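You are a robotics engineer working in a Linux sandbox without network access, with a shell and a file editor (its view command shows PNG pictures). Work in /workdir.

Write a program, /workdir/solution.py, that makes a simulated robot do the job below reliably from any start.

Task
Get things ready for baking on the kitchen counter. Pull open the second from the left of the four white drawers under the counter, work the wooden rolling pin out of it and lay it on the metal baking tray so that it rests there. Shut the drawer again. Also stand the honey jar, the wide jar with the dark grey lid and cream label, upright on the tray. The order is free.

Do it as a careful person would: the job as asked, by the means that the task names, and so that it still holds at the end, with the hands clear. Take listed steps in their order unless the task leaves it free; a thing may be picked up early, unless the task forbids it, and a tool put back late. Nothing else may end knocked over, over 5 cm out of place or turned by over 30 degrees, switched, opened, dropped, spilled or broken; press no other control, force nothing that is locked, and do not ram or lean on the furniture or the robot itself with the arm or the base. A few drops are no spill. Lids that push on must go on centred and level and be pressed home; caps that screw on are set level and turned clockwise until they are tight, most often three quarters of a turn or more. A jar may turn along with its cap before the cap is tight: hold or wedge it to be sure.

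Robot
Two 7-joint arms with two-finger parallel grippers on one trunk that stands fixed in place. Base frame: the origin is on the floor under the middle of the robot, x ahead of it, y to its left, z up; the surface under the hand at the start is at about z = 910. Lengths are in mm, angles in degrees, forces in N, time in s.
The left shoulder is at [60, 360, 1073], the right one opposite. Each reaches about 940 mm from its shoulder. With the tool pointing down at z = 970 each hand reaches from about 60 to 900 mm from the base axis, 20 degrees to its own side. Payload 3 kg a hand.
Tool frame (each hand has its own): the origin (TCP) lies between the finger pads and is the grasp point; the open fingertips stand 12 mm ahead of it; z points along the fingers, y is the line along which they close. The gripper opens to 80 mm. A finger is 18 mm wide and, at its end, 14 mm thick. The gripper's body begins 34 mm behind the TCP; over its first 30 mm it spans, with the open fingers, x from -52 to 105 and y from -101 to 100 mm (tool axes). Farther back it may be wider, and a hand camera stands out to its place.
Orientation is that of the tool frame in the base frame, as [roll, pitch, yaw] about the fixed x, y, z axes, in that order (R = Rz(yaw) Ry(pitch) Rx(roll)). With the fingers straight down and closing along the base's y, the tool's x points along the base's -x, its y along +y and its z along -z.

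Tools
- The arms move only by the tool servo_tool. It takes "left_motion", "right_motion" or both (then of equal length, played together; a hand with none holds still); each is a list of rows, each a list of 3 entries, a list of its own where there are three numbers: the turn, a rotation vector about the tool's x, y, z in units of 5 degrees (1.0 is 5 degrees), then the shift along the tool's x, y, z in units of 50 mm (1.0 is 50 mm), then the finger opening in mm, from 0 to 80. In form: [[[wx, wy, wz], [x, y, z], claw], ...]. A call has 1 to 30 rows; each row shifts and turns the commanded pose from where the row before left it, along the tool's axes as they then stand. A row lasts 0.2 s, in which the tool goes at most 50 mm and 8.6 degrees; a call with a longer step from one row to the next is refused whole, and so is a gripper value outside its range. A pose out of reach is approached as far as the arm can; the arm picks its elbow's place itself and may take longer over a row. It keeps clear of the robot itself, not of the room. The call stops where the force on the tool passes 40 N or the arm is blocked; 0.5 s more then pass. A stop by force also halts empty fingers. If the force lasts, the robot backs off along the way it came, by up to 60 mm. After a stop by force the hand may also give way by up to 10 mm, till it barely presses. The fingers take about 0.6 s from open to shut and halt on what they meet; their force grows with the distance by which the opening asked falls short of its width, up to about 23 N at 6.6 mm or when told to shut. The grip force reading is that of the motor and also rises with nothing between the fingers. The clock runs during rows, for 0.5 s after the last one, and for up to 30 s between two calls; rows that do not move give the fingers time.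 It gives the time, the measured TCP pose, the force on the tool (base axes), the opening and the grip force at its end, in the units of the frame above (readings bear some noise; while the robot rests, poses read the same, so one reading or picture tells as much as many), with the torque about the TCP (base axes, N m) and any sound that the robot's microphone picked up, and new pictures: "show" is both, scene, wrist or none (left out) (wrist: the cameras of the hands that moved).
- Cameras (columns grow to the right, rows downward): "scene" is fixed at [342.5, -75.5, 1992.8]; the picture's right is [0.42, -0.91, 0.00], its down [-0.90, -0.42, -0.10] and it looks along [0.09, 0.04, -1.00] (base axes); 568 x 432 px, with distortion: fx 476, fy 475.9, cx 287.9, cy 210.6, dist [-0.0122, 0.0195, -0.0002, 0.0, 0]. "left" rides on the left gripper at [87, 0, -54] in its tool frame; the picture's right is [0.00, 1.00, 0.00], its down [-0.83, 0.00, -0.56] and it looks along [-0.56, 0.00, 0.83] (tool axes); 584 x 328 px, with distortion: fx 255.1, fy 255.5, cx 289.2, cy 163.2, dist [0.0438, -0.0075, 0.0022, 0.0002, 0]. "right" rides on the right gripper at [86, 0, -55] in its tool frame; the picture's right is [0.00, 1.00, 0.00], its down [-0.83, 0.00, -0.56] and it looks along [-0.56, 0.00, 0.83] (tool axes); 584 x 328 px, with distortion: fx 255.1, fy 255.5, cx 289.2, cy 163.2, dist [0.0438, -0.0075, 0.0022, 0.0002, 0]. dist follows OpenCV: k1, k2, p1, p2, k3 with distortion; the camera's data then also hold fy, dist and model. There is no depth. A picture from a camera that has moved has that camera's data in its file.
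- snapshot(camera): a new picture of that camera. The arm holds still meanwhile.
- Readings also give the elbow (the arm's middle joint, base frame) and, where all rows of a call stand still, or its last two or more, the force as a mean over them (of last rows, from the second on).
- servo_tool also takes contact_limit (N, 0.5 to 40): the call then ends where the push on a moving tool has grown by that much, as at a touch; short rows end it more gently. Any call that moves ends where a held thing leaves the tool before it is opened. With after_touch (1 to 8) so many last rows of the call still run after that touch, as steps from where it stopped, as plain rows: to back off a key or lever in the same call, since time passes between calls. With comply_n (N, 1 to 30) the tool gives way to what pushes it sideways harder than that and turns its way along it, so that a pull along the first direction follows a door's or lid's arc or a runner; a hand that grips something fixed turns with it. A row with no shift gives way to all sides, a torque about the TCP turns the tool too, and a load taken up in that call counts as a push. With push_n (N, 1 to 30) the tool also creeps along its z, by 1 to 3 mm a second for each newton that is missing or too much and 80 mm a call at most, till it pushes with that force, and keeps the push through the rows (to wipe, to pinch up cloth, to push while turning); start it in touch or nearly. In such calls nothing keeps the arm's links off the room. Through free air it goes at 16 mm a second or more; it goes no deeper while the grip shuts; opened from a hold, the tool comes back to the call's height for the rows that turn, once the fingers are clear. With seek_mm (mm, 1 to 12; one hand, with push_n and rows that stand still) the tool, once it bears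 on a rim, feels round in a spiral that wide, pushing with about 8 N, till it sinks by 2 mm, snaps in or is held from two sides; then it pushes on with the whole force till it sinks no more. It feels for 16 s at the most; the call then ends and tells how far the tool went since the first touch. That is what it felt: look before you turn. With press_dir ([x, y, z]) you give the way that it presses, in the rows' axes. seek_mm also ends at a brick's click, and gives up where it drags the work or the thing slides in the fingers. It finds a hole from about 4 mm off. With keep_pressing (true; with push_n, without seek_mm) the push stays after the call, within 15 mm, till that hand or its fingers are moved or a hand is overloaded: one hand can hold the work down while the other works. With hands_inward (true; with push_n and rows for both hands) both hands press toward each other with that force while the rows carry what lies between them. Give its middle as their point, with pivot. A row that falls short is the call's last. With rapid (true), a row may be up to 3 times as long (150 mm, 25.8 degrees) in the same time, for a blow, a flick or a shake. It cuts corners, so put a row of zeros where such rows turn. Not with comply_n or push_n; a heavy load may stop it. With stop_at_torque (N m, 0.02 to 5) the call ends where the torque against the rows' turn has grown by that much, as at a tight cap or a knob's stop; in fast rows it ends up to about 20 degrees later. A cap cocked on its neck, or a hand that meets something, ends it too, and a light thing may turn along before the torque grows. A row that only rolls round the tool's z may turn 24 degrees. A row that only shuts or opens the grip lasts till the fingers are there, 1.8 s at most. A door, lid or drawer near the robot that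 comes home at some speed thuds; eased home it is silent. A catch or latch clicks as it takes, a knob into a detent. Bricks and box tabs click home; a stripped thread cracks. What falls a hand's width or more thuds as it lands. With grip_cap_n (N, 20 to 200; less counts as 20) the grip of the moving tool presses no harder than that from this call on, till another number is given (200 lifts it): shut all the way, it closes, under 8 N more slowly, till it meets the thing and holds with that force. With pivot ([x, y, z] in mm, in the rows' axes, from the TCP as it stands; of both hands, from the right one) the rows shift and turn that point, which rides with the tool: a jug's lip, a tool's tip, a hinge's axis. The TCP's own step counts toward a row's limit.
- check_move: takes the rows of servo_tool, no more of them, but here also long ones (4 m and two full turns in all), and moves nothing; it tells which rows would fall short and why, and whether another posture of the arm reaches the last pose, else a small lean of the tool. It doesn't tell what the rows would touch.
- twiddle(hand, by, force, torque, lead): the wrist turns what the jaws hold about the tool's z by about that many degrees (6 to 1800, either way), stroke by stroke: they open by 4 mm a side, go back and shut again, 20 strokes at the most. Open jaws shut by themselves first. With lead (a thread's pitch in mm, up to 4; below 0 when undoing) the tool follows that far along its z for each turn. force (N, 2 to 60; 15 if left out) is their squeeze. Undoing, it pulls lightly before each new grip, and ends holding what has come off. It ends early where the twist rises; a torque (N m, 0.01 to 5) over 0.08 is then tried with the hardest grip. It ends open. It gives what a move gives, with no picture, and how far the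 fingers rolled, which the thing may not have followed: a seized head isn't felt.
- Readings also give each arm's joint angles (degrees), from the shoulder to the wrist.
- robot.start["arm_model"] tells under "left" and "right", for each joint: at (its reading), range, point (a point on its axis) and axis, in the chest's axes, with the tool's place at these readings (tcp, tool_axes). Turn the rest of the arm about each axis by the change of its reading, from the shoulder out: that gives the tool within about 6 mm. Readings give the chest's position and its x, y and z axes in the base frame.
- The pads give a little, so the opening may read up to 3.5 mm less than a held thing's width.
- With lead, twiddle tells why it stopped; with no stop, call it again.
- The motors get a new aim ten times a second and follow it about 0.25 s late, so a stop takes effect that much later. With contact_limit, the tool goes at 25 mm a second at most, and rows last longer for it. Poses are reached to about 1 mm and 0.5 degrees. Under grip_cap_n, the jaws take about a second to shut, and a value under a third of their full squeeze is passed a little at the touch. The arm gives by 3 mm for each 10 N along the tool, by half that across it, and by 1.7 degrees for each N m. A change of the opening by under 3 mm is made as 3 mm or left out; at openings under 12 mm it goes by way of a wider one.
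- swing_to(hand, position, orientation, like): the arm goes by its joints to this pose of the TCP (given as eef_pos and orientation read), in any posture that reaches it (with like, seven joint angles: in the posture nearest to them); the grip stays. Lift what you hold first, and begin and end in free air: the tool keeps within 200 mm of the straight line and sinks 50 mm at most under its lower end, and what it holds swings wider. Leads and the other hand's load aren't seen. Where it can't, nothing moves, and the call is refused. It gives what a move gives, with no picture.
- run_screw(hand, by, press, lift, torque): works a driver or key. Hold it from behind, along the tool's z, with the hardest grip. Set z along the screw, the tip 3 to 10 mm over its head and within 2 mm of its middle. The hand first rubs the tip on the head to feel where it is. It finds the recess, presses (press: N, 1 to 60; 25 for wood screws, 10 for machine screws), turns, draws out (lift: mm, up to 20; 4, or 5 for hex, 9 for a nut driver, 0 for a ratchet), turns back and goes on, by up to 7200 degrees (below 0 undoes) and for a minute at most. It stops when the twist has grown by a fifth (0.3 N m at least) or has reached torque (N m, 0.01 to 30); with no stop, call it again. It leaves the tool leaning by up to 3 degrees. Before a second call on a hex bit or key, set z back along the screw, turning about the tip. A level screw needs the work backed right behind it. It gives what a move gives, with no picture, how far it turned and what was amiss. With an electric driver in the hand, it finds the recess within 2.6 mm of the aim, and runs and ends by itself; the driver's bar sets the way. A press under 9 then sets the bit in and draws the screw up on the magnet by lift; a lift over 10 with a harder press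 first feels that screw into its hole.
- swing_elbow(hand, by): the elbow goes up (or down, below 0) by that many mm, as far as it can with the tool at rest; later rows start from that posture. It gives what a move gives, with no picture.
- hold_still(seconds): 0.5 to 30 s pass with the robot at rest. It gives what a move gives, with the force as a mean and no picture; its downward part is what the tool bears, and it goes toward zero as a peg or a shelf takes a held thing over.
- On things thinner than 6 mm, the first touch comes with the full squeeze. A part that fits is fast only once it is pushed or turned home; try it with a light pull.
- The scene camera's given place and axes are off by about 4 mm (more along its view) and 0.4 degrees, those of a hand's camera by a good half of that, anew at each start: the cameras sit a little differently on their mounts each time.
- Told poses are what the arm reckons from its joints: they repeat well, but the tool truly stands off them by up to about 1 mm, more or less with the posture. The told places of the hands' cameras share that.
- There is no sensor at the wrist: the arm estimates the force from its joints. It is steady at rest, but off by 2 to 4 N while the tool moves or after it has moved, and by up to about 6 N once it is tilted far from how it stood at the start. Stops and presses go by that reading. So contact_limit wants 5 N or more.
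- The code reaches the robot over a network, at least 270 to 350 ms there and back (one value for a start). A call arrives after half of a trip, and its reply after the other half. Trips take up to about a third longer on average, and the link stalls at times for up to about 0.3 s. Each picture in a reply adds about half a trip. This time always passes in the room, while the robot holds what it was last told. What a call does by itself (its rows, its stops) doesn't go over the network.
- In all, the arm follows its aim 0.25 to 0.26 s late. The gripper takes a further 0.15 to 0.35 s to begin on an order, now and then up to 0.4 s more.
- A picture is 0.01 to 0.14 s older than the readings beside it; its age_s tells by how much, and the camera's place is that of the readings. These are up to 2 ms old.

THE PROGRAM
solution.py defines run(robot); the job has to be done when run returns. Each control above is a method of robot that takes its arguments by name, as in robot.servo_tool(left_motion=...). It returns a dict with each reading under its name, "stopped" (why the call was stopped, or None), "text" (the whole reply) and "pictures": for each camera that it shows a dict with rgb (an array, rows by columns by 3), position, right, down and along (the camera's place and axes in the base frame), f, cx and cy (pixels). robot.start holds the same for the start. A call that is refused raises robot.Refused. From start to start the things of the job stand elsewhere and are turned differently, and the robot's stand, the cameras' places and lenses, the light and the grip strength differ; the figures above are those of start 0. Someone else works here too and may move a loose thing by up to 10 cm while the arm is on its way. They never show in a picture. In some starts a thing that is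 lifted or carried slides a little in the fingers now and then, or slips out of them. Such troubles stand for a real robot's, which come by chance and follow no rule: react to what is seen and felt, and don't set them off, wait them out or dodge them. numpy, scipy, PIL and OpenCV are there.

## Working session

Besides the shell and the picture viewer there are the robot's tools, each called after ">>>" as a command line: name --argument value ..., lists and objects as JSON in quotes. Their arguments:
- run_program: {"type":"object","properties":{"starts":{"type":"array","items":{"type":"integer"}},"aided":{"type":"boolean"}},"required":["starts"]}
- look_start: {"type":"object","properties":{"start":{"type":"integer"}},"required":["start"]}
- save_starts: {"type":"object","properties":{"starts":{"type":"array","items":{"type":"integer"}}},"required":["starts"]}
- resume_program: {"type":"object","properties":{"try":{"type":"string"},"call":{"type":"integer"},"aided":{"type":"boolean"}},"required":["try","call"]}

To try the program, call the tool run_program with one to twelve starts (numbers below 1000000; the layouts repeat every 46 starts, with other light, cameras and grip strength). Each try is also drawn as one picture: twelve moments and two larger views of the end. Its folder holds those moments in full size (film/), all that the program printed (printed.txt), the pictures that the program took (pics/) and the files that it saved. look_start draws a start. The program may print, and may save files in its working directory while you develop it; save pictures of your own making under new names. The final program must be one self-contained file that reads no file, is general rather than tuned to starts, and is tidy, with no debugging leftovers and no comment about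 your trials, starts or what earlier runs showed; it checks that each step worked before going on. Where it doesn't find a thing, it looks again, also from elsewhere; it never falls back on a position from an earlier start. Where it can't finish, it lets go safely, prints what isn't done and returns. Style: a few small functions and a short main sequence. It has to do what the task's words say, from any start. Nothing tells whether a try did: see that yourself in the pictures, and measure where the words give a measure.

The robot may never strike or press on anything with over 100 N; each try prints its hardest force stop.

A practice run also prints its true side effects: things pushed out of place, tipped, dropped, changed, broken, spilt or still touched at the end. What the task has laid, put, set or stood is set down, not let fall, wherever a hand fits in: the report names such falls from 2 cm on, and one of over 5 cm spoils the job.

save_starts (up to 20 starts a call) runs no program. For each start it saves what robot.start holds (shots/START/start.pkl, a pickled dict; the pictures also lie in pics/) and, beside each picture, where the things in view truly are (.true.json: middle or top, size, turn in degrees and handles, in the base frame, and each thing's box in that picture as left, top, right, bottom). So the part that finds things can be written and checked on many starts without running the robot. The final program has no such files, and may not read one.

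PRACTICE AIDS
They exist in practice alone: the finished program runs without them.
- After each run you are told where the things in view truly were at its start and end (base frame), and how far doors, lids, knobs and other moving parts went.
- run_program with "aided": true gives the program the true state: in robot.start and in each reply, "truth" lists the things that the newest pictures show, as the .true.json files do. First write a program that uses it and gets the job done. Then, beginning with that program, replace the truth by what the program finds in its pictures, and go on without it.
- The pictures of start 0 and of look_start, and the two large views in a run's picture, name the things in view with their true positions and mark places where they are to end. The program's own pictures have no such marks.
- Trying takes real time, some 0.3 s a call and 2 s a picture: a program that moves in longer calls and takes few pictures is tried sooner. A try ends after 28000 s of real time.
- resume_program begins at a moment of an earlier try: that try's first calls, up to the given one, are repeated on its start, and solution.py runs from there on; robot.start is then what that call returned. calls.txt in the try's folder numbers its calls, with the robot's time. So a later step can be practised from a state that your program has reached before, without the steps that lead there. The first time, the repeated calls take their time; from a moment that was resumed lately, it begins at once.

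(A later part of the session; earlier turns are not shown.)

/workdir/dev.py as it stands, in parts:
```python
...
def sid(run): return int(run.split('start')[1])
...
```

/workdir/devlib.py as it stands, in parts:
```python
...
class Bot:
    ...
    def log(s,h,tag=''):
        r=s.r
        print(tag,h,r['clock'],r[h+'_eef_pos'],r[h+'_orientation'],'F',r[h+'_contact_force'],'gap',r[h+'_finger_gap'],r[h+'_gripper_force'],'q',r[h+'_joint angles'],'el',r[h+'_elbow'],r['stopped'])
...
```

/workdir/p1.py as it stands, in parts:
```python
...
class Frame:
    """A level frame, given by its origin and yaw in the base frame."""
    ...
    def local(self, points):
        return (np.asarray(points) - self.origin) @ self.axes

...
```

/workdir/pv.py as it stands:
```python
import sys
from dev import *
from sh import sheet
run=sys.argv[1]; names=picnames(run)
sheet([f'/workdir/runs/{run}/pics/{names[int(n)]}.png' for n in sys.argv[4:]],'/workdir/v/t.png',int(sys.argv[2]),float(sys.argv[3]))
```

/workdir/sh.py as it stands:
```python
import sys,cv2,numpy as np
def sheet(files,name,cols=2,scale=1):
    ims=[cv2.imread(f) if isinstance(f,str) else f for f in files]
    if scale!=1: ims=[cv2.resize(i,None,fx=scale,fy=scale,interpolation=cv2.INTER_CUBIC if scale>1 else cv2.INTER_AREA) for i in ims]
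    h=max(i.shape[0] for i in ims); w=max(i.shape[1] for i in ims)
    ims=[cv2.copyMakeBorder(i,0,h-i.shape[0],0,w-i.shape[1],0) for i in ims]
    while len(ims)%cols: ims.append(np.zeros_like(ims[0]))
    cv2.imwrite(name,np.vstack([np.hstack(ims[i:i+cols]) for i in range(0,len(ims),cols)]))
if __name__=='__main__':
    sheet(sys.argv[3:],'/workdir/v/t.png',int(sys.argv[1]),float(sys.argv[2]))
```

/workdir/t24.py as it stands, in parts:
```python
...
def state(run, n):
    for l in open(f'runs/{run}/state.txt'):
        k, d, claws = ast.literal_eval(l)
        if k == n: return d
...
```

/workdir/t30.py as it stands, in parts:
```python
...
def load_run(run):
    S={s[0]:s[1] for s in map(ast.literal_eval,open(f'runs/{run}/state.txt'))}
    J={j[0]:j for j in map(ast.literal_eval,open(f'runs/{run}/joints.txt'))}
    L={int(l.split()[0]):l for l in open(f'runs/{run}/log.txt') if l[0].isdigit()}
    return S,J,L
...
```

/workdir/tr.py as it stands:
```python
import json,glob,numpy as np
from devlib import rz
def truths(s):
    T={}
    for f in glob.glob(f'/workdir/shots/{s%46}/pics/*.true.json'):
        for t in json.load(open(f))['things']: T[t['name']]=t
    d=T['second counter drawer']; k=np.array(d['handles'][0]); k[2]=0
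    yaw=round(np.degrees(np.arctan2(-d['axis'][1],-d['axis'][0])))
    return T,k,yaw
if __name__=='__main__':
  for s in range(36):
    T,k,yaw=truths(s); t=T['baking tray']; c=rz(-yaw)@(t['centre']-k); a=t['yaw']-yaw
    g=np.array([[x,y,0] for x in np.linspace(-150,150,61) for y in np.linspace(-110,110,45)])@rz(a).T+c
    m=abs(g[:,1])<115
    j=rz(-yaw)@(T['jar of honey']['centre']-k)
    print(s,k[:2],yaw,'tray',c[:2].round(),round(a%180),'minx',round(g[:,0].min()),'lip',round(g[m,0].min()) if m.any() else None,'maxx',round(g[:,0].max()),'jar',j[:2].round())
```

>>> run_program --starts '[220,222,217,231,200,305,411,516,620,741,853,968]'

```text
start 220: the program ran to its end; ended at 341 s after 136 calls; force stops 0; side effects: none; picture: runs/038_start220/film.png
truly, at the start (base frame, mm): second counter drawer middle [625.0, -395.0, 731.0], slid to 0.0 (shut 0.0, open 370.0); baking tray middle [490.0, -442.0, 922.0], turned 160.0 degrees; jar of honey middle [497.0, -761.0, 962.0], turned 160.0 degrees; cumin jar middle [637.0, -679.0, 955.0], turned -120.0 degrees; bottle of vanilla essence middle [707.0, -636.0, 965.0], turned -120.0 degrees
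truly, at the end (base frame, mm): second counter drawer middle [625.0, -395.0, 731.0], slid to -0.0 (shut 0.0, open 370.0); rolling pin middle [495.0, -398.0, 946.0], turned -110.0 degrees; baking tray middle [490.0, -442.0, 922.0], turned 160.0 degrees; jar of honey middle [558.0, -525.0, 966.0], turned -140.0 degrees; rice cooker lid middle [318.0, -940.0, 1135.0], turned -135.0 degrees; rice cooker lever middle [192.0, -845.0, 974.0], slid to -0.0 (shut 0.0, open 16.0)
truly, parts that move: second counter drawer slides from 0 (shut) to 370 (open) mm: 0 at the start, 0 to 306.3 on the way, -0 at the end; rice cooker lever slides from 0 (shut) to 16 (open) mm: -0 at the start, -0 to -0 on the way, -0 at the end; left sliding window slides from 0 (shut) to 800 (open) mm: 0 at the start, 0 to 0 on the way, 0 at the end; third counter drawer slides from 0 (shut) to 370 (open) mm: 0 at the start, 0 to 0 on the way, 0 at the end; first counter drawer slides from 0 (shut) to 370 (open) mm: 0 at the start, 0 to 0 on the way, 0 at the end; second counter door turns from 0 (shut) to 100 (open) degrees: 0 at the start, 0 to 0 on the way, 0 at the end
Done.

start 222: the program ran to its end; ended at 285 s after 123 calls; force stops 0; side effects: none; picture: runs/038_start222/film.png
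truly, at the start (base frame, mm): second counter drawer middle [771.0, 212.0, 731.0], slid to 0.0 (shut 0.0, open 370.0); baking tray middle [723.0, -2.0, 922.0], turned -107.0 degrees; jar of honey middle [940.0, -75.0, 962.0], turned -93.0 degrees
truly, at the end (base frame, mm): second counter drawer middle [771.0, 212.0, 731.0], slid to 0.0 (shut 0.0, open 370.0); rolling pin middle [675.0, 4.0, 946.0], turned 162.0 degrees; baking tray middle [723.0, -2.0, 922.0], turned -107.0 degrees; jar of honey middle [800.0, 70.0, 966.0], turned -80.0 degrees
truly, parts that move: second counter drawer slides from 0 (shut) to 370 (open) mm: 0 at the start, 0 to 363.9 on the way, 0 at the end; rice cooker lever slides from 0 (shut) to 16 (open) mm: -0 at the start, -0 to -0 on the way, -0 at the end; third counter drawer slides from 0 (shut) to 370 (open) mm: 0 at the start, 0 to 0 on the way, 0 at the end; first counter drawer slides from 0 (shut) to 370 (open) mm: 0 at the start, 0 to 0 on the way, 0 at the end; second counter door turns from 0 (shut) to 100 (open) degrees: 0 at the start, 0 to 0 on the way, 0 at the end
Done.

start 217: the program ran to its end; ended at 392 s after 161 calls; force stops 0; side effects: none; picture: runs/038_start217/film.png
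truly, at the start (base frame, mm): second counter drawer middle [660.0, -360.0, 731.0], slid to 0.0 (shut 0.0, open 370.0); baking tray middle [520.0, -380.0, 922.0], turned 140.0 degrees; jar of honey middle [567.0, -686.0, 962.0], turned 147.0 degrees
truly, at the end (base frame, mm): second counter drawer middle [660.0, -360.0, 731.0], slid to 0.0 (shut 0.0, open 370.0); rolling pin middle [548.0, -343.0, 946.0], turned -131.0 degrees; baking tray middle [520.0, -381.0, 922.0], turned 140.0 degrees; jar of honey middle [554.0, -481.0, 966.0], turned 177.0 degrees; rice cooker lid middle [353.0, -905.0, 1135.0], turned -135.0 degrees; rice cooker lever middle [227.0, -810.0, 974.0], slid to -0.0 (shut 0.0, open 16.0)
truly, parts that move: second counter drawer slides from 0 (shut) to 370 (open) mm: 0 at the start, 0 to 353.4 on the way, 0 at the end; rice cooker lever slides from 0 (shut) to 16 (open) mm: -0 at the start, -0 to -0 on the way, -0 at the end; third counter drawer slides from 0 (shut) to 370 (open) mm: 0 at the start, 0 to 0 on the way, 0 at the end; first counter drawer slides from 0 (shut) to 370 (open) mm: 0 at the start, 0 to 0 on the way, 0 at the end; second counter door turns from 0 (shut) to 100 (open) degrees: 0 at the start, 0 to 0 on the way, 0 at the end
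stand_jar: the jar was moved
Done.

start 231: the program ran to its end; ended at 263 s after 117 calls; force stops 0; side effects: none; picture: runs/038_start231/film.png
truly, at the start (base frame, mm): second counter drawer middle [748.0, 271.0, 731.0], slid to 0.0 (shut 0.0, open 370.0); baking tray middle [810.0, 75.0, 922.0], turned -49.0 degrees; jar of honey middle [916.0, 319.0, 962.0], turned 48.0 degrees
truly, at the end (base frame, mm): second counter drawer middle [748.0, 271.0, 731.0], slid to 0.1 (shut 0.0, open 370.0); rolling pin middle [773.0, 50.0, 946.0], turned 42.0 degrees; baking tray middle [810.0, 75.0, 922.0], turned -49.0 degrees; jar of honey middle [914.0, 40.0, 966.0], turned 30.0 degrees
truly, parts that move: second counter drawer slides from 0 (shut) to 370 (open) mm: 0 at the start, 0 to 359.3 on the way, 0.1 at the end; third counter drawer slides from 0 (shut) to 370 (open) mm: 0 at the start, 0 to 0 on the way, 0 at the end; rice cooker lever slides from 0 (shut) to 16 (open) mm: -0 at the start, -0 to -0 on the way, -0 at the end; first counter drawer slides from 0 (shut) to 370 (open) mm: 0 at the start, 0 to 0 on the way, 0 at the end; second counter door turns from 0 (shut) to 100 (open) degrees: 0 at the start, 0 to 0 on the way, 0 at the end
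Done.

start 200: the program ran to its end; ended at 282 s after 124 calls; force stops 0; side effects: none; picture: runs/038_start200/film.png
truly, at the start (base frame, mm): second counter drawer middle [721.0, 162.0, 731.0], slid to 0.0 (shut 0.0, open 370.0); baking tray middle [682.0, -10.0, 922.0], turned -14.0 degrees; jar of honey middle [908.0, -173.0, 962.0], turned -3.0 degrees; rice cooker lid middle [890.0, -440.0, 1135.0], turned -90.0 degrees; rice cooker lever middle [733.0, -462.0, 974.0], slid to -0.0 (shut 0.0, open 16.0); rice cooker pot middle [890.0, -440.0, 1033.0], turned -90.0 degrees; rice cooker middle [884.0, -441.0, 1005.0], turned -82.0 degrees; bottle of soy sauce middle [1010.0, -160.0, 1027.0], turned -75.0 degrees; cumin jar middle [930.0, -30.0, 955.0], turned -75.0 degrees
truly, at the end (base frame, mm): second counter drawer middle [721.0, 162.0, 731.0], slid to 0.1 (shut 0.0, open 370.0); rolling pin middle [681.0, 36.0, 946.0], turned -103.0 degrees; baking tray middle [682.0, -10.0, 922.0], turned -14.0 degrees; jar of honey middle [753.0, -82.0, 966.0], turned 51.0 degrees
truly, parts that move: second counter drawer slides from 0 (shut) to 370 (open) mm: 0 at the start, 0 to 352.4 on the way, 0.1 at the end; rice cooker lever slides from 0 (shut) to 16 (open) mm: -0 at the start, -0 to -0 on the way, -0 at the end; third counter drawer slides from 0 (shut) to 370 (open) mm: 0 at the start, 0 to 0 on the way, 0 at the end; fourth counter drawer slides from 0 (shut) to 370 (open) mm: 0 at the start, 0 to 0 on the way, 0 at the end; first counter drawer slides from 0 (shut) to 370 (open) mm: 0 at the start, 0 to 0 on the way, 0 at the end; second counter door turns from 0 (shut) to 100 (open) degrees: 0 at the start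, 0 to 0 on the way, 0 at the end
open_drawer: the knob is not in the hand
Done.

start 305: the program ran to its end; ended at 249 s after 112 calls; force stops 0; side effects: none; picture: runs/038_start305/film.png
truly, at the start (base frame, mm): second counter drawer middle [721.0, -38.0, 731.0], slid to 0.0 (shut 0.0, open 370.0); baking tray middle [693.0, -199.0, 922.0], turned -23.0 degrees; jar of honey middle [930.0, -310.0, 962.0], turned -75.0 degrees
truly, at the end (base frame, mm): second counter drawer middle [721.0, -38.0, 731.0], slid to 0.0 (shut 0.0, open 370.0); rolling pin middle [705.0, -156.0, 946.0], turned -113.0 degrees; baking tray middle [693.0, -199.0, 922.0], turned -23.0 degrees; jar of honey middle [760.0, -285.0, 966.0], turned -72.0 degrees
truly, parts that move: second counter drawer slides from 0 (shut) to 370 (open) mm: 0 at the start, 0 to 352.7 on the way, 0 at the end; rice cooker lever slides from 0 (shut) to 16 (open) mm: -0 at the start, -0 to -0 on the way, -0 at the end; third counter drawer slides from 0 (shut) to 370 (open) mm: 0 at the start, 0 to 0 on the way, 0 at the end; first counter drawer slides from 0 (shut) to 370 (open) mm: 0 at the start, 0 to 0 on the way, 0 at the end; second counter door turns from 0 (shut) to 100 (open) degrees: 0 at the start, 0 to 0 on the way, 0 at the end
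Done.

start 411: the program ran to its end; ended at 378 s after 165 calls; force stops 0; side effects: none; picture: runs/038_start411/film.png
truly, at the start (base frame, mm): second counter drawer middle [721.0, 212.0, 731.0], slid to 0.0 (shut 0.0, open 370.0); baking tray middle [660.0, 51.0, 922.0], turned 121.0 degrees; jar of honey middle [914.0, -148.0, 962.0], turned -22.0 degrees; rice cooker lever middle [733.0, -412.0, 974.0], slid to -0.0 (shut 0.0, open 16.0)
truly, at the end (base frame, mm): second counter drawer middle [721.0, 212.0, 731.0], slid to 0.2 (shut 0.0, open 370.0); rolling pin middle [621.0, 36.0, 946.0], turned 30.0 degrees; baking tray middle [660.0, 51.0, 922.0], turned 121.0 degrees; jar of honey middle [755.0, 2.0, 966.0], turned 54.0 degrees
truly, parts that move: second counter drawer slides from 0 (shut) to 370 (open) mm: 0 at the start, 0 to 357.6 on the way, 0.2 at the end; rice cooker lever slides from 0 (shut) to 16 (open) mm: -0 at the start, -0 to -0 on the way, -0 at the end; third counter drawer slides from 0 (shut) to 370 (open) mm: 0 at the start, 0 to 0 on the way, 0 at the end; fourth counter drawer slides from 0 (shut) to 370 (open) mm: 0 at the start, 0 to 0 on the way, 0 at the end; first counter drawer slides from 0 (shut) to 370 (open) mm: 0 at the start, 0 to 0 on the way, 0 at the end; second counter door turns from 0 (shut) to 100 (open) degrees: 0 at the start, 0 to 0 on the way, 0 at the end
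lay_pin: the pin did not come out of the drawer
Done.

start 516: the program ran to its end; ended at 260 s after 113 calls; force stops 0; side effects: none; picture: runs/038_start516/film.png
truly, at the start (base frame, mm): second counter drawer middle [721.0, 162.0, 731.0], slid to 0.0 (shut 0.0, open 370.0); baking tray middle [659.0, -23.0, 922.0], turned 91.0 degrees; jar of honey middle [832.0, 18.0, 962.0], turned 3.0 degrees; rice cooker lid middle [890.0, -440.0, 1135.0], turned -90.0 degrees; cumin jar middle [930.0, -30.0, 955.0], turned -75.0 degrees; rice cooker lever middle [733.0, -462.0, 974.0], slid to -0.0 (shut 0.0, open 16.0); bottle of soy sauce middle [1010.0, -160.0, 1027.0], turned -75.0 degrees; rice cooker pot middle [890.0, -440.0, 1033.0], turned -90.0 degrees; rice cooker middle [884.0, -441.0, 1005.0], turned -82.0 degrees; jar of instant coffee middle [1010.0, -50.0, 972.0], turned -75.0 degrees; bottle of vanilla essence middle [950.0, 50.0, 965.0], turned -75.0 degrees
truly, at the end (base frame, mm): second counter drawer middle [721.0, 162.0, 731.0], slid to 0.2 (shut 0.0, open 370.0); rolling pin middle [616.0, -12.0, 946.0], turned -179.0 degrees; baking tray middle [659.0, -23.0, 922.0], turned 91.0 degrees; jar of honey middle [716.0, -109.0, 966.0], turned -9.0 degrees
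truly, parts that move: second counter drawer slides from 0 (shut) to 370 (open) mm: 0 at the start, 0 to 358.2 on the way, 0.2 at the end; rice cooker lever slides from 0 (shut) to 16 (open) mm: -0 at the start, -0 to -0 on the way, -0 at the end; third counter drawer slides from 0 (shut) to 370 (open) mm: 0 at the start, 0 to 0 on the way, 0 at the end; first counter drawer slides from 0 (shut) to 370 (open) mm: 0 at the start, 0 to 0 on the way, 0 at the end; second counter door turns from 0 (shut) to 100 (open) degrees: 0 at the start, 0 to 0 on the way, 0 at the end
Done.

start 620: the program ran to its end; ended at 255 s after 112 calls; force stops 0; side effects: none; picture: runs/038_start620/film.png
truly, at the start (base frame, mm): second counter drawer middle [721.0, 113.0, 731.0], slid to 0.0 (shut 0.0, open 370.0); baking tray middle [660.0, -117.0, 922.0], turned 130.0 degrees; jar of honey middle [930.0, -160.0, 962.0], turned -75.0 degrees; rice cooker lid middle [890.0, -490.0, 1135.0], turned -90.0 degrees; rice cooker lever middle [733.0, -512.0, 974.0], slid to -0.0 (shut 0.0, open 16.0); cumin jar middle [930.0, -80.0, 955.0], turned -75.0 degrees; rice cooker pot middle [890.0, -490.0, 1033.0], turned -90.0 degrees; bottle of soy sauce middle [1010.0, -210.0, 1027.0], turned -75.0 degrees; rice cooker middle [884.0, -491.0, 1005.0], turned -82.0 degrees; jug of lemonade middle [993.0, 240.0, 995.0], turned 110.0 degrees
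truly, at the end (base frame, mm): second counter drawer middle [721.0, 113.0, 731.0], slid to 0.2 (shut 0.0, open 370.0); rolling pin middle [622.0, -143.0, 946.0], turned 40.0 degrees; baking tray middle [660.0, -117.0, 922.0], turned 130.0 degrees; jar of honey middle [764.0, -155.0, 966.0], turned -71.0 degrees
truly, parts that move: second counter drawer slides from 0 (shut) to 370 (open) mm: 0 at the start, 0 to 352.1 on the way, 0.2 at the end; rice cooker lever slides from 0 (shut) to 16 (open) mm: -0 at the start, -0 to -0 on the way, -0 at the end; third counter drawer slides from 0 (shut) to 370 (open) mm: 0 at the start, 0 to 0 on the way, 0 at the end; first counter drawer slides from 0 (shut) to 370 (open) mm: 0 at the start, 0 to 0 on the way, 0 at the end; second counter door turns from 0 (shut) to 100 (open) degrees: 0 at the start, 0 to 0 on the way, 0 at the end; fourth counter drawer slides from 0 (shut) to 370 (open) mm: 0 at the start, 0 to 0 on the way, 0 at the end
Done.

start 741: the program ran to its end; ended at 291 s after 126 calls; force stops 0; side effects: none; picture: runs/038_start741/film.png
truly, at the start (base frame, mm): second counter drawer middle [771.0, 112.0, 731.0], slid to 0.3 (shut 0.0, open 370.0); baking tray middle [738.0, 16.0, 922.0], turned 154.0 degrees; jar of honey middle [919.0, -210.0, 962.0], turned 128.0 degrees; rice cooker lever middle [783.0, -512.0, 974.0], slid to -0.0 (shut 0.0, open 16.0); rice cooker lid middle [940.0, -490.0, 1135.0], turned -90.0 degrees; rice cooker pot middle [940.0, -490.0, 1033.0], turned -90.0 degrees
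truly, at the end (base frame, mm): second counter drawer middle [771.0, 112.0, 731.0], slid to 0.0 (shut 0.0, open 370.0); rolling pin middle [711.0, -20.0, 946.0], turned 65.0 degrees; baking tray middle [738.0, 16.0, 922.0], turned 154.0 degrees; jar of honey middle [843.0, 24.0, 966.0], turned 143.0 degrees
truly, parts that move: second counter drawer slides from 0 (shut) to 370 (open) mm: 0.3 at the start, 0 to 354 on the way, 0 at the end; rice cooker lever slides from 0 (shut) to 16 (open) mm: -0 at the start, -0 to -0 on the way, -0 at the end; third counter drawer slides from 0 (shut) to 370 (open) mm: 0 at the start, 0 to 0 on the way, 0 at the end; fourth counter drawer slides from 0 (shut) to 370 (open) mm: 0 at the start, 0 to 0 on the way, 0 at the end; first counter drawer slides from 0 (shut) to 370 (open) mm: 0 at the start, 0 to 0 on the way, 0 at the end; second counter door turns from 0 (shut) to 100 (open) degrees: 0 at the start, 0 to 0 on the way, 0 at the end
stand_jar: the jar was moved
Done.

start 853: the program ran to its end; ended at 289 s after 124 calls; force stops 0; side effects: none; picture: runs/038_start853/film.png
truly, at the start (base frame, mm): second counter drawer middle [671.0, 163.0, 731.0], slid to 0.0 (shut 0.0, open 370.0); baking tray middle [665.0, -84.0, 922.0], turned -93.0 degrees; jar of honey middle [846.0, -152.0, 962.0], turned -130.0 degrees; rice cooker lid middle [840.0, -440.0, 1135.0], turned -90.0 degrees; rice cooker lever middle [683.0, -462.0, 974.0], slid to -0.0 (shut 0.0, open 16.0); rice cooker pot middle [840.0, -440.0, 1033.0], turned -90.0 degrees; rice cooker middle [834.0, -441.0, 1005.0], turned -82.0 degrees
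truly, at the end (base frame, mm): second counter drawer middle [671.0, 163.0, 731.0], slid to -0.0 (shut 0.0, open 370.0); rolling pin middle [627.0, -74.0, 946.0], turned -4.0 degrees; baking tray middle [665.0, -84.0, 922.0], turned -93.0 degrees; jar of honey middle [718.0, -183.0, 966.0], turned -131.0 degrees
truly, parts that move: second counter drawer slides from 0 (shut) to 370 (open) mm: 0 at the start, 0 to 321.4 on the way, -0 at the end; rice cooker lever slides from 0 (shut) to 16 (open) mm: -0 at the start, -0 to -0 on the way, -0 at the end; third counter drawer slides from 0 (shut) to 370 (open) mm: 0 at the start, 0 to 0 on the way, 0 at the end; first counter drawer slides from 0 (shut) to 370 (open) mm: 0 at the start, 0 to 0 on the way, 0 at the end; second counter door turns from 0 (shut) to 100 (open) degrees: 0 at the start, 0 to 0 on the way, 0 at the end
Done.

start 968: the program ran to its end; ended at 269 s after 110 calls; force stops 0; side effects: none; picture: runs/038_start968/film.png
truly, at the start (base frame, mm): second counter drawer middle [771.0, 112.0, 731.0], slid to 0.0 (shut 0.0, open 370.0); baking tray middle [701.0, -179.0, 922.0], turned -1.0 degrees; jar of honey middle [961.0, -218.0, 962.0], turned -19.0 degrees
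truly, at the end (base frame, mm): second counter drawer middle [771.0, 112.0, 731.0], slid to -0.0 (shut 0.0, open 370.0); rolling pin middle [693.0, -136.0, 946.0], turned -91.0 degrees; baking tray middle [701.0, -179.0, 922.0], turned -1.0 degrees; jar of honey middle [795.0, -236.0, 966.0], turned 1.0 degrees
truly, parts that move: second counter drawer slides from 0 (shut) to 370 (open) mm: 0 at the start, 0 to 359.3 on the way, -0 at the end; rice cooker lever slides from 0 (shut) to 16 (open) mm: -0 at the start, -0 to -0 on the way, -0 at the end; third counter drawer slides from 0 (shut) to 370 (open) mm: 0 at the start, 0 to 0 on the way, 0 at the end; fourth counter drawer slides from 0 (shut) to 370 (open) mm: 0 at the start, 0 to 0 on the way, 0 at the end; first counter drawer slides from 0 (shut) to 370 (open) mm: 0 at the start, 0 to 0 on the way, 0 at the end; second counter door turns from 0 (shut) to 100 (open) degrees: 0 at the start, 0 to 0 on the way, 0 at the end
Done.
```

```bash
cd /workdir && cmp solution.py sol_038.py && ls runs/038_start200 && head -c 1500 runs/038_start200/calls.txt; echo; for s in 200 411 217 741; do echo == $s; wc runs/038_start$s/calls.txt; cat runs/038_start$s/printed.txt | cut -c1-200 | head; done
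```

```text
calls.txt
film
film.png
pics
printed.txt
solution.py
1 2.9 s servo_tool
2 5.5 s servo_tool
3 5.8 s snapshot
4 6.3 s snapshot
5 10.0 s swing_to
6 11.9 s swing_to
7 16.2 s servo_tool
8 16.5 s snapshot
9 18.2 s servo_tool
10 18.5 s snapshot
11 21.1 s servo_tool
12 21.4 s snapshot
13 26.4 s swing_to
14 29.9 s servo_tool
15 34.9 s swing_to
16 35.2 s snapshot
17 35.7 s check_move
18 38.6 s servo_tool
19 38.9 s snapshot
20 43.2 s servo_tool
21 45.4 s servo_tool
22 48.2 s servo_tool
23 48.6 s check_move
24 51.8 s servo_tool
25 52.1 s snapshot
26 57.8 s servo_tool
27 59.6 s servo_tool
28 61.8 s servo_tool
29 62.1 s snapshot
30 64.1 s servo_tool
31 66.2 s servo_tool
32 70.8 s swing_to
33 73.6 s swing_to
34 73.9 s check_move
35 79.7 s servo_tool
36 80.0 s snapshot
37 84.6 s servo_tool
38 86.2 s servo_tool
39 87.8 s servo_tool
40 89.6 s servo_tool
41 92.8 s servo_tool
42 95.8 s swing_to
43 96.2 s check_move
44 100.6 s servo_tool
45 100.9 s snapshot
46 106.1 s servo_tool
47 107.7 s servo_tool
48 111.5 s servo_tool
49 113.2 s servo_tool
50 114.8 s servo_tool
51 117.4 s servo_tool
52 119.3 s swing_to
53 119.7 s check_move
54 125.5 s servo_tool
55 127.7 s servo_tool
56 132.5 s servo_tool
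57 134.6 s servo_tool
58 134.9 s snapshot
59 136.9 s servo_tool
60 138.7 s servo_tool
61 142.8 s swing_to
62 143.1 s check_move
63 146.5 s servo_tool
64 146.8 s check_move
65 151.2 s servo_tool
66 151.5 s snapshot
67 153.2 s servo_tool
68 153.6 s snapshot
69 156.5 s servo_tool
70 159.1 s servo_tool
71 161.3 s servo_tool
72 164.3 s servo_tool
73 165.9 s servo_t
== 200
 124  496 2623 runs/038_start200/calls.txt
open_drawer: the knob is not in the hand
Done.
== 411
 165  660 3542 runs/038_start411/calls.txt
lay_pin: the pin did not come out of the drawer
Done.
== 217
 161  644 3439 runs/038_start217/calls.txt
stand_jar: the jar was moved
Done.
== 741
 126  504 2654 runs/038_start741/calls.txt
stand_jar: the jar was moved
Done.
```

View /workdir/runs/038_start200/film.png

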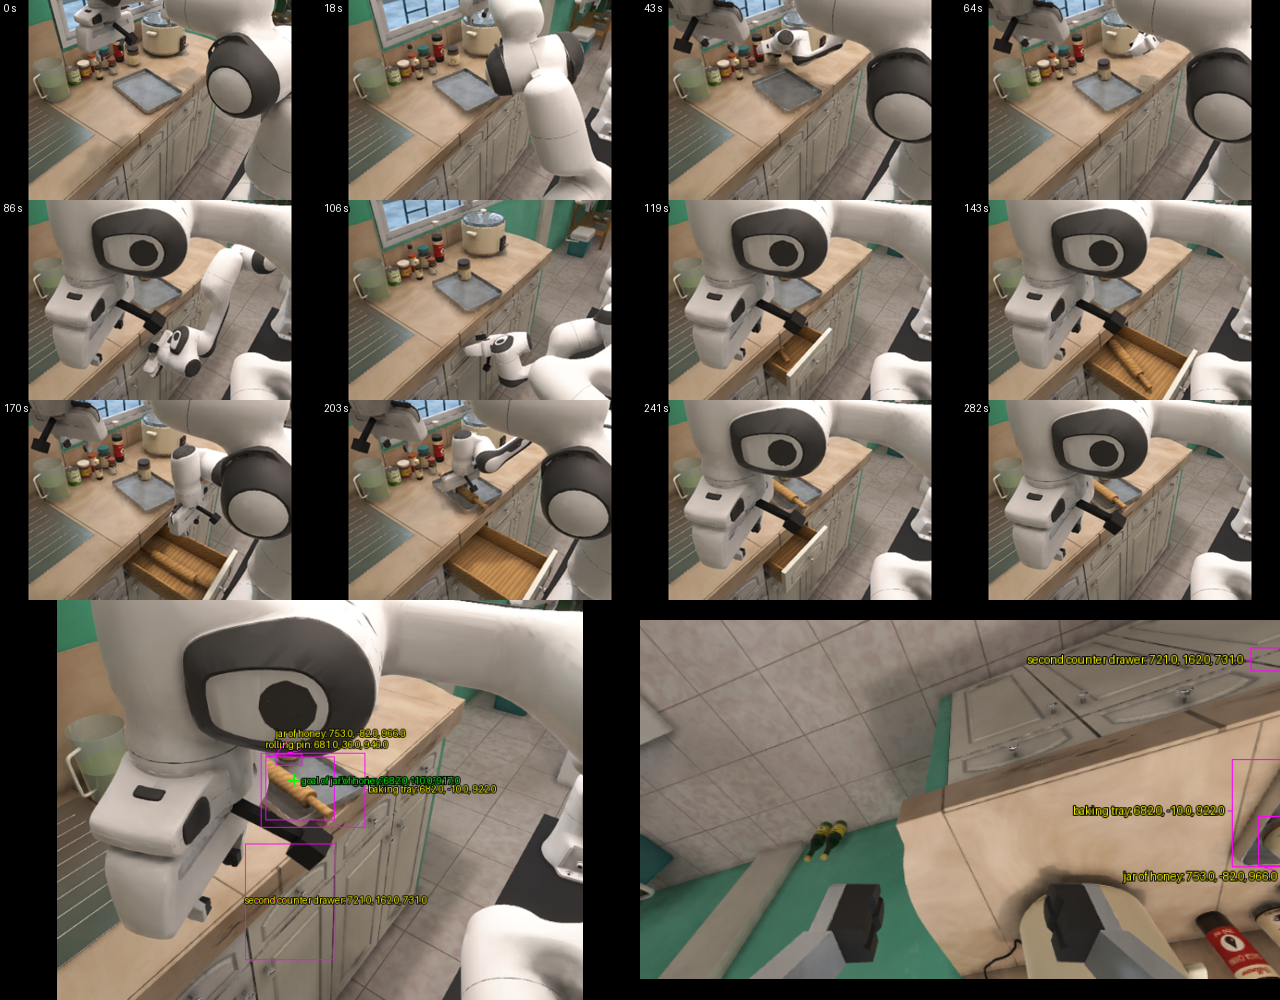

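View /workdir/runs/038_start411/film.png

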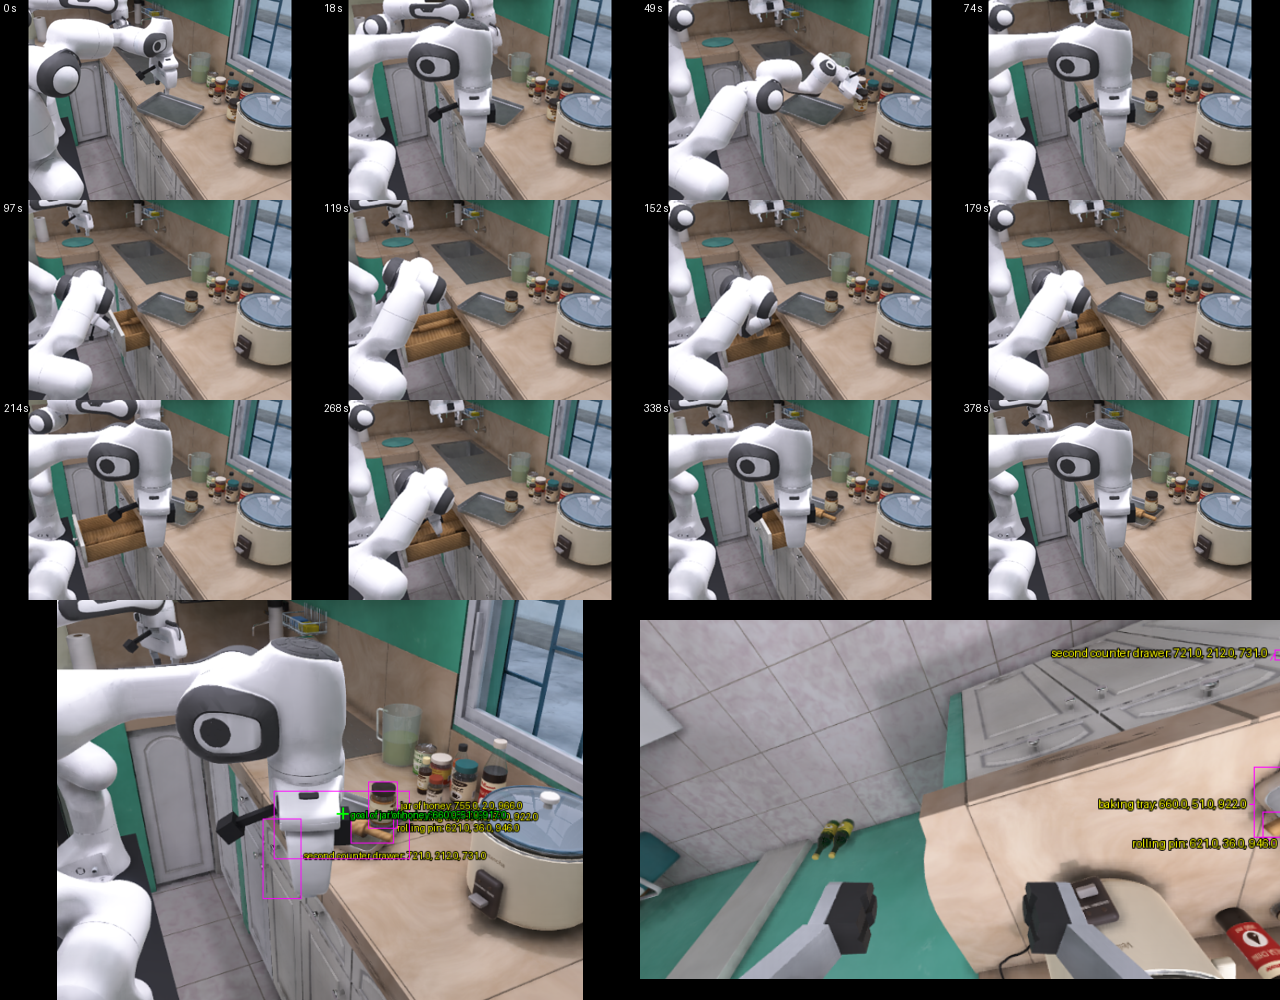

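```bash
cd /workdir && cat p1.py p2.py p3.py shim.py > solution.py
```

```text
(no output)
```

>>> run_program --starts '[200,411]' --aided true

```text
start 200: the program ran to its end; ended at 287 s after 124 calls; force stops 0; side effects: none; picture: runs/039_start200/film.png
truly, at the start (base frame, mm): second counter drawer middle [721.0, 162.0, 731.0], slid to 0.0 (shut 0.0, open 370.0); baking tray middle [682.0, -10.0, 922.0], turned -14.0 degrees; jar of honey middle [908.0, -173.0, 962.0], turned -3.0 degrees; rice cooker lid middle [890.0, -440.0, 1135.0], turned -90.0 degrees; rice cooker lever middle [733.0, -462.0, 974.0], slid to -0.0 (shut 0.0, open 16.0); rice cooker pot middle [890.0, -440.0, 1033.0], turned -90.0 degrees; rice cooker middle [884.0, -441.0, 1005.0], turned -82.0 degrees; bottle of soy sauce middle [1010.0, -160.0, 1027.0], turned -75.0 degrees; cumin jar middle [930.0, -30.0, 955.0], turned -75.0 degrees
truly, at the end (base frame, mm): second counter drawer middle [721.0, 162.0, 731.0], slid to 0.0 (shut 0.0, open 370.0); rolling pin middle [682.0, 34.0, 946.0], turned -105.0 degrees; baking tray middle [682.0, -10.0, 922.0], turned -14.0 degrees; jar of honey middle [753.0, -87.0, 966.0], turned 51.0 degrees
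truly, parts that move: second counter drawer slides from 0 (shut) to 370 (open) mm: 0 at the start, 0 to 351.9 on the way, 0 at the end; rice cooker lever slides from 0 (shut) to 16 (open) mm: -0 at the start, -0 to -0 on the way, -0 at the end; third counter drawer slides from 0 (shut) to 370 (open) mm: 0 at the start, 0 to 0 on the way, 0 at the end; fourth counter drawer slides from 0 (shut) to 370 (open) mm: 0 at the start, 0 to 0 on the way, 0 at the end; first counter drawer slides from 0 (shut) to 370 (open) mm: 0 at the start, 0 to 0 on the way, 0 at the end; second counter door turns from 0 (shut) to 100 (open) degrees: 0 at the start, 0 to 0 on the way, 0 at the end
open_drawer: the knob is not in the hand
Done.

start 411: the program ran to its end; ended at 306 s after 134 calls; force stops 0; side effects: none; picture: runs/039_start411/film.png
truly, at the start (base frame, mm): second counter drawer middle [721.0, 212.0, 731.0], slid to 0.0 (shut 0.0, open 370.0); baking tray middle [660.0, 51.0, 922.0], turned 121.0 degrees; jar of honey middle [914.0, -148.0, 962.0], turned -22.0 degrees; rice cooker lever middle [733.0, -412.0, 974.0], slid to -0.0 (shut 0.0, open 16.0)
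truly, at the end (base frame, mm): second counter drawer middle [721.0, 212.0, 731.0], slid to 0.2 (shut 0.0, open 370.0); rolling pin middle [619.0, 35.0, 946.0], turned -149.0 degrees; baking tray middle [660.0, 51.0, 922.0], turned 121.0 degrees; jar of honey middle [755.0, 3.0, 966.0], turned 43.0 degrees
truly, parts that move: second counter drawer slides from 0 (shut) to 370 (open) mm: 0 at the start, 0 to 355.2 on the way, 0.2 at the end; rice cooker lever slides from 0 (shut) to 16 (open) mm: -0 at the start, -0 to -0 on the way, -0 at the end; third counter drawer slides from 0 (shut) to 370 (open) mm: 0 at the start, 0 to 0 on the way, 0 at the end; fourth counter drawer slides from 0 (shut) to 370 (open) mm: 0 at the start, 0 to 0 on the way, 0 at the end; first counter drawer slides from 0 (shut) to 370 (open) mm: 0 at the start, 0 to 0 on the way, 0 at the end; second counter door turns from 0 (shut) to 100 (open) degrees: 0 at the start, 0 to 0 on the way, 0 at the end
Done.
```

```bash
cd /workdir && cp sol_038.py solution.py && python lg.py 039_start200 1 6 | cut -c1-200; python lg.py 039_start200 32 50 | cut -c1-200; echo; grep -n -B8 -A3 "did not come" runs/039_start411/log.txt | cut -c1-260
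```

```text
1 R locate_cabinet 3 [290 -300 1130] [180 8 180] F [0 1 0] gap 80
2 L locate_cabinet 6 [291 300 1130] [180 8 -180] F [-2 -1 1] gap 80
3 snap R locate_cabinet (drawer [721 162 731] 0) (tray [682 -10 922] -14 0) (jar [908 -173 962] -3 0)
4 snap L locate_cabinet
  # cabinet 1.13 1.51
5 swing R [park] 10 [330 -520 1250] [-180 0 160] F [0 1 -2] gap 80
6 swing L [park] 12 [330 520 1250] [180 0 -160] F [-2 -1 1] gap 80
32 swing R [park] 71 [330 -520 1250] [-180 0 160] F [2 1 -3] gap 80
33 swing L [park] 73 [329 520 1250] [180 0 -160] F [0 -1 2] gap 80
  # knob R 30.0
35 R slide_by_knob 80 [433 186 801] [-144 43 -154] F [0 2 -4] gap 56
36 snap R slide_by_knob (drawer [721 162 731] 0) (tray [682 -10 922] -14 0) (jar [753 -87 966] 51 0)
  # front -2.74 -0.5 0.0 2.24
37 R slide_by_knob 86 [512 161 761] [-132 47 -141] F [1 2 -2] gap 56
38 R [g slide_by_knob] 87 [512 163 761] [-132 47 -141] F [1 6 -2] gap 25
39 R slide_by_knob 89 [476 161 760] [-139 40 -150] F [1 1 -4] gap 0 stopped in row 5 (R hand): the held thing L the tool
open_drawer: the knob is not in the hand
40 R withdraw 91 [436 161 805] [-139 40 -150] F [1 3 -4] gap 0
41 R withdraw 95 [436 160 1140] [180 0 -180] F [0 0 -2] gap 0
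42 swing R [park] 98 [330 -520 1250] [180 0 160] F [2 1 -2] gap 0
  # knob L -30.0
44 L slide_by_knob 103 [432 138 801] [144 43 154] F [-6 1 -2] gap 56
45 snap L slide_by_knob
  # front 11.5 3.0 0.0 2.24
46 L slide_by_knob 108 [524 163 759] [133 47 142] F [-6 0 -1] gap 56
47 L [g slide_by_knob] 110 [524 164 759] [133 47 141] F [-5 3 0] gap 25
48 L slide_by_knob 114 [384 164 760] [142 36 156] F [0 -2 -1] gap 25
49 L [g slide_by_knob] 116 [384 164 760] [142 35 156] F [-2 1 -1] gap 55
50 L slide_by_knob 118 [379 141 799] [149 32 163] F [-4 1 -1] gap 55
```

```bash
cd /workdir && cat t30.py | head -40; cat dev.py | head -60
```

```text
from dev import *
import ast, kin
def load_run(run):
    S={s[0]:s[1] for s in map(ast.literal_eval,open(f'runs/{run}/state.txt'))}
    J={j[0]:j for j in map(ast.literal_eval,open(f'runs/{run}/joints.txt'))}
    L={int(l.split()[0]):l for l in open(f'runs/{run}/log.txt') if l[0].isdigit()}
    return S,J,L
def rect_gap(p,low,high):
    d=np.maximum(np.maximum(low-p,p-high),0); return np.linalg.norm(d,axis=-1)
if __name__=='__main__':
    S,J,L=load_run('033_start36')
    for n in (62,64,65,79,93,106,107,120,121,123):
        h,q=J[n][1:]; t,R,P,A=kin.fk(h,q); K=Frame(*S[n]['cabinet']); T=Frame(*S[n]['tray'])
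        print(n,q,'tcp',K.local(t),'wrist',K.local(P[4]),'elbow',K.local(P[3]),'ax6',(A[5]@K.axes*100).round(),'j7',K.local(P[6]))
    print('tray corners',K.local(T.spread(lattice([-150,150],[-110,110],[935]))), 'shoulder',K.local(P[0]))
import pickle, glob, numpy as np, cv2
from tr import truths
NOTES=[]
def note(*a): NOTES.append(tuple(round(float(x),2) if not isinstance(x,str) else x for x in a))
exec(open('/workdir/p1.py').read())
def fingers(cam,gap):
    # tool pose from camera
    Rt=np.array([[0,1,0],[-.83,0,-.56],[-.56,0,.83]]); Rc=np.array([cam['right'],cam['down'],cam['along']])
    R=Rc.T@Rt; p=np.array(cam['position'])-R@[87,0,-54]
    return [p+(np.r_[lattice([-13,13],[gap/2-2,gap/2+17],[15,-8]),lattice([-14,14],[gap/2,gap/2+28],[-34])]*[1,s,1])@R.T for s in (-1,1)]
def load(f,gap=80):
    r=pickle.load(open(f,'rb')); n,c=list(r['pictures'].items())[0]
    v=View(c,fingers(c,gap) if n!='scene' else ()); v.truth={t['name']:t for t in r.get('truth',[])}; return v
def snaps(run,*ids,gap=80): return [load(glob.glob(f'{run}/snap{i:02d}*')[0],gap) for i in ids]
RUNS=sorted(glob.glob('/workdir/runs/008_start*'),key=lambda r:int(r.split('start')[1]))
def sid(run): return int(run.split('start')[1])
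def truecab(run):
    T,k,yaw=truths(sid(run)); return Frame(k[0],k[1],yaw),T
def draw(v,pts,col=(0,255,0),im=None):
    if im is None:
        im=cv2.resize(v.camera['rgb'][...,::-1],None,fx=2,fy=2); im[np.isnan(v.layers[...,0])]//=2
    for a,b in zip(*v.pixels(np.asarray(pts,float).reshape(-1,3))): cv2.circle(im,(int(a),int(b)),2,col,-1)
    return im
np.set_printoptions(precision=1,suppress=True,linewidth=160)
import json, re, os
def pic(run, name, gap=80):
    f=f'/workdir/runs/{run}/pics/{name}'
    c=json.load(open(f+'.json')); c['rgb']=cv2.imread(f+'.png')[...,::-1].copy()
    return View(c, fingers(c,gap) if 'scene' not in name else ())
def picnames(run):
    """my call number -> framework picture name"""
    names=sorted(os.path.basename(f)[:-4] for f in glob.glob(f'/workdir/runs/{run}/pics/*.png') if not os.path.basename(f).startswith('000'))
    calls=[int(l.split()[0]) for l in open(f'/workdir/runs/{run}/log.txt') if re.match(r'\d+ snap',l)]
    return dict(zip(calls,names))
def call(run,n,gap=80): return pic(run,picnames(run)[n],gap)
```

```bash
cd /workdir && python pv.py 039_start200 2 1.0 3 4 36 45
```

```text
(no output)
```

View /workdir/v/t.png

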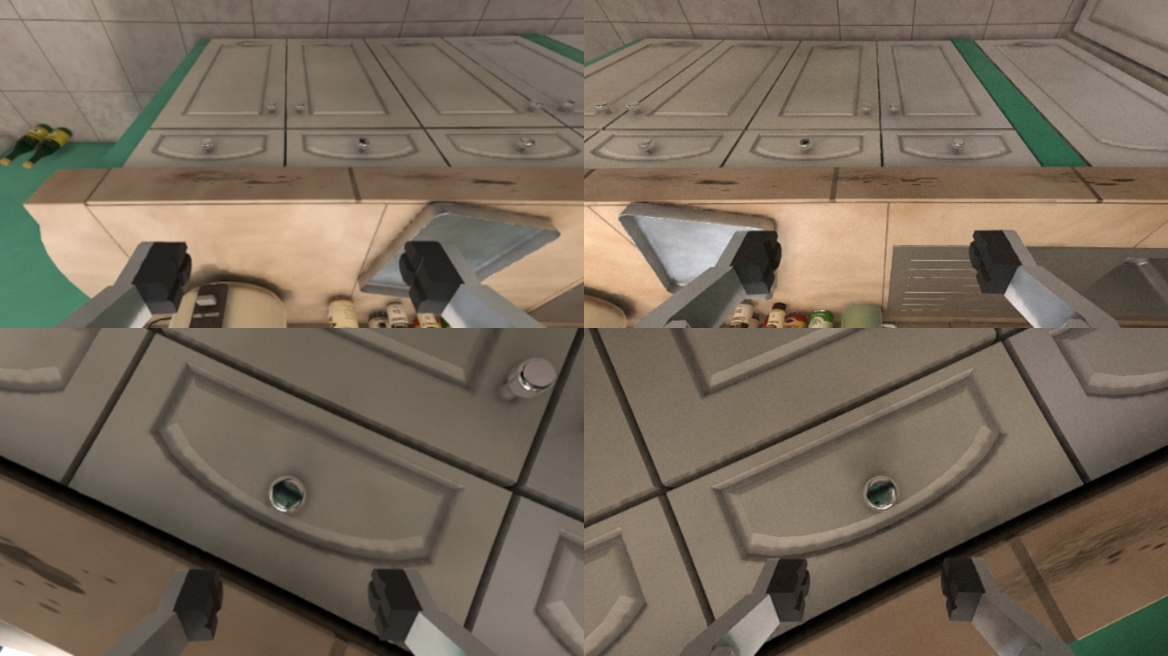

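```bash
cd /workdir && cat tr.py; cat > t33.py <<'E'
from t30 import *
rows=[]
for r in sorted(glob.glob('runs/02[3-9]_*')+glob.glob('runs/03[0-9]_*')):
    run=os.path.basename(r)
    if not os.path.exists(r+'/state.txt') or not os.path.exists(r+'/log.txt'): continue
    try: S,J,L=load_run(run)
    except Exception as e: continue
    m=re.search(r"\('second counter drawer', (\[.*?\]), (.*?),",''.join(L.values()))
    if not m or not S: continue
    c=np.array(ast.literal_eval(m.group(1)))
    for n,l in L.items():
        if 'snap' in l and 'slide_by_knob' in l and n+1 in S:
            a,b=Frame(*S[n]['cabinet']),Frame(*S[n+1]['cabinet'])
            yaw=round(a.yaw/45)*45; T=Frame(c[0],c[1],yaw)
            rows.append((sid(run),run,l.split()[2][0],*T.local(a.origin)[:2],a.yaw-yaw,*T.local(b.origin)[:2]))
seen={}
for r in rows: seen[(r[0],r[2])]=r
A=np.array([r[3:] for r in seen.values()])
print(len(A)); print('mean',A.mean(0),'sd',A.std(0)); print('min',A.min(0),'max',A.max(0))
med=np.median(A,0)
for r in sorted(seen.values(),key=lambda r:r[6])[:6]+sorted(seen.values(),key=lambda r:r[6])[-6:]: print(r[1],r[2],np.array(r[3:])-med*[1,1,0,1,1])
print(med)
E
python t33.py
```

```text
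import json,glob,numpy as np
from devlib import rz
def truths(s):
    T={}
    for f in glob.glob(f'/workdir/shots/{s%46}/pics/*.true.json'):
        for t in json.load(open(f))['things']: T[t['name']]=t
    d=T['second counter drawer']; k=np.array(d['handles'][0]); k[2]=0
    yaw=round(np.degrees(np.arctan2(-d['axis'][1],-d['axis'][0])))
    return T,k,yaw
if __name__=='__main__':
  for s in range(36):
    T,k,yaw=truths(s); t=T['baking tray']; c=rz(-yaw)@(t['centre']-k); a=t['yaw']-yaw
    g=np.array([[x,y,0] for x in np.linspace(-150,150,61) for y in np.linspace(-110,110,45)])@rz(a).T+c
    m=abs(g[:,1])<115
    j=rz(-yaw)@(T['jar of honey']['centre']-k)
    print(s,k[:2],yaw,'tray',c[:2].round(),round(a%180),'minx',round(g[:,0].min()),'lip',round(g[m,0].min()) if m.any() else None,'maxx',round(g[:,0].max()),'jar',j[:2].round())
65
mean [-203.3   -0.9    0.  -201.8   -0.7] sd [2.5 1.8 0.2 3.  1.8]
min [-209.1   -6.    -0.5 -209.1   -4.2] max [-196.5    3.9    0.6 -194.8    3.5]
039_start200 r [-3.1  0.7  0.1 -7.  -0.1]
030_start55 r [-2.   1.8 -0.1 -6.5  0.6]
036_start36 l [-0.2 -0.9 -0.1 -6.1  0.1]
037_start95 r [-1.8  3.6  0.  -5.7  3.4]
037_start106 r [-1.3 -0.1  0.  -4.5 -1.1]
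026_start50 r [ 0.5 -0.5  0.1 -3.9 -0.5]
037_start90 r [-0.8  2.1 -0.1  4.   0.6]
039_start200 l [-5.9  0.2  0.1  4.4  3. ]
025_start1 r [ 4.4 -2.4  0.6  4.5 -0.4]
031_start73 r [ 0.5 -1.4  0.6  4.5 -0.1]
031_start72 r [-0.8 -0.8  0.4  5.2 -0.8]
025_start12 r [ 2.2 -5.1  0.   7.3 -3.6]
[-203.2   -0.9    0.  -202.    -0.6]
```

```bash
cd /workdir && cat >> t33.py <<'E'
T,k,yaw=truths(0); print('true knob offset',k[0]-T['second counter drawer']['centre'][0])
half=(A[:,:2]+A[:,3:])/2-[k[0]-T['second counter drawer']['centre'][0],0]
print('averaged: mean',half.mean(0),'sd',half.std(0),'min',half.min(0),'max',half.max(0))
# outcome of the approach by depth error
out=[]
for (s,h),r in seen.items():
    L=open(f'runs/{r[1]}/log.txt').read().split('\n')
    i=[j for j,l in enumerate(L) if 'snap' in l and 'slide_by_knob' in l and l.split()[2][0]==h][0]
    ls=[l for l in L[i+1:i+6] if l and l[0].isdigit()][:3]
    out.append((round(r[6]-(k[0]-T['second counter drawer']['centre'][0]),1),r[1],[('stopped' in l, re.search(r'gap ([\d.]+)',l).group(1)) for l in ls]))
for o in sorted(out)[:4]+sorted(out)[-5:]: print(o)
E
python t33.py | tail -11
```

```text
true knob offset -203.0
averaged: mean [ 0.4 -0.8] sd [2.1 1.5] min [-4.7 -5.1] max [5.5 2.7]
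(np.float64(-6.1), '039_start200', [(False, '55.9'), (False, '25.4'), (True, '0.0')])
(np.float64(-5.5), '030_start55', [(False, '55.6'), (False, '25.5'), (False, '25.5')])
(np.float64(-5.2), '036_start36', [(False, '56.1'), (False, '25.4'), (False, '25.4')])
(np.float64(-4.7), '037_start95', [(False, '56.1'), (False, '25.4'), (False, '25.4')])
(np.float64(5.4), '025_start1', [(False, '56.0'), (False, '25.4'), (False, '25.6')])
(np.float64(5.4), '039_start200', [(False, '55.9'), (False, '25.4'), (False, '25.4')])
(np.float64(5.5), '031_start73', [(False, '55.7'), (False, '25.3'), (False, '25.3')])
(np.float64(6.2), '031_start72', [(False, '55.4'), (False, '25.4'), (False, '25.4')])
(np.float64(8.2), '025_start12', [(False, '56.1'), (False, '25.4'), (False, '25.4')])
```

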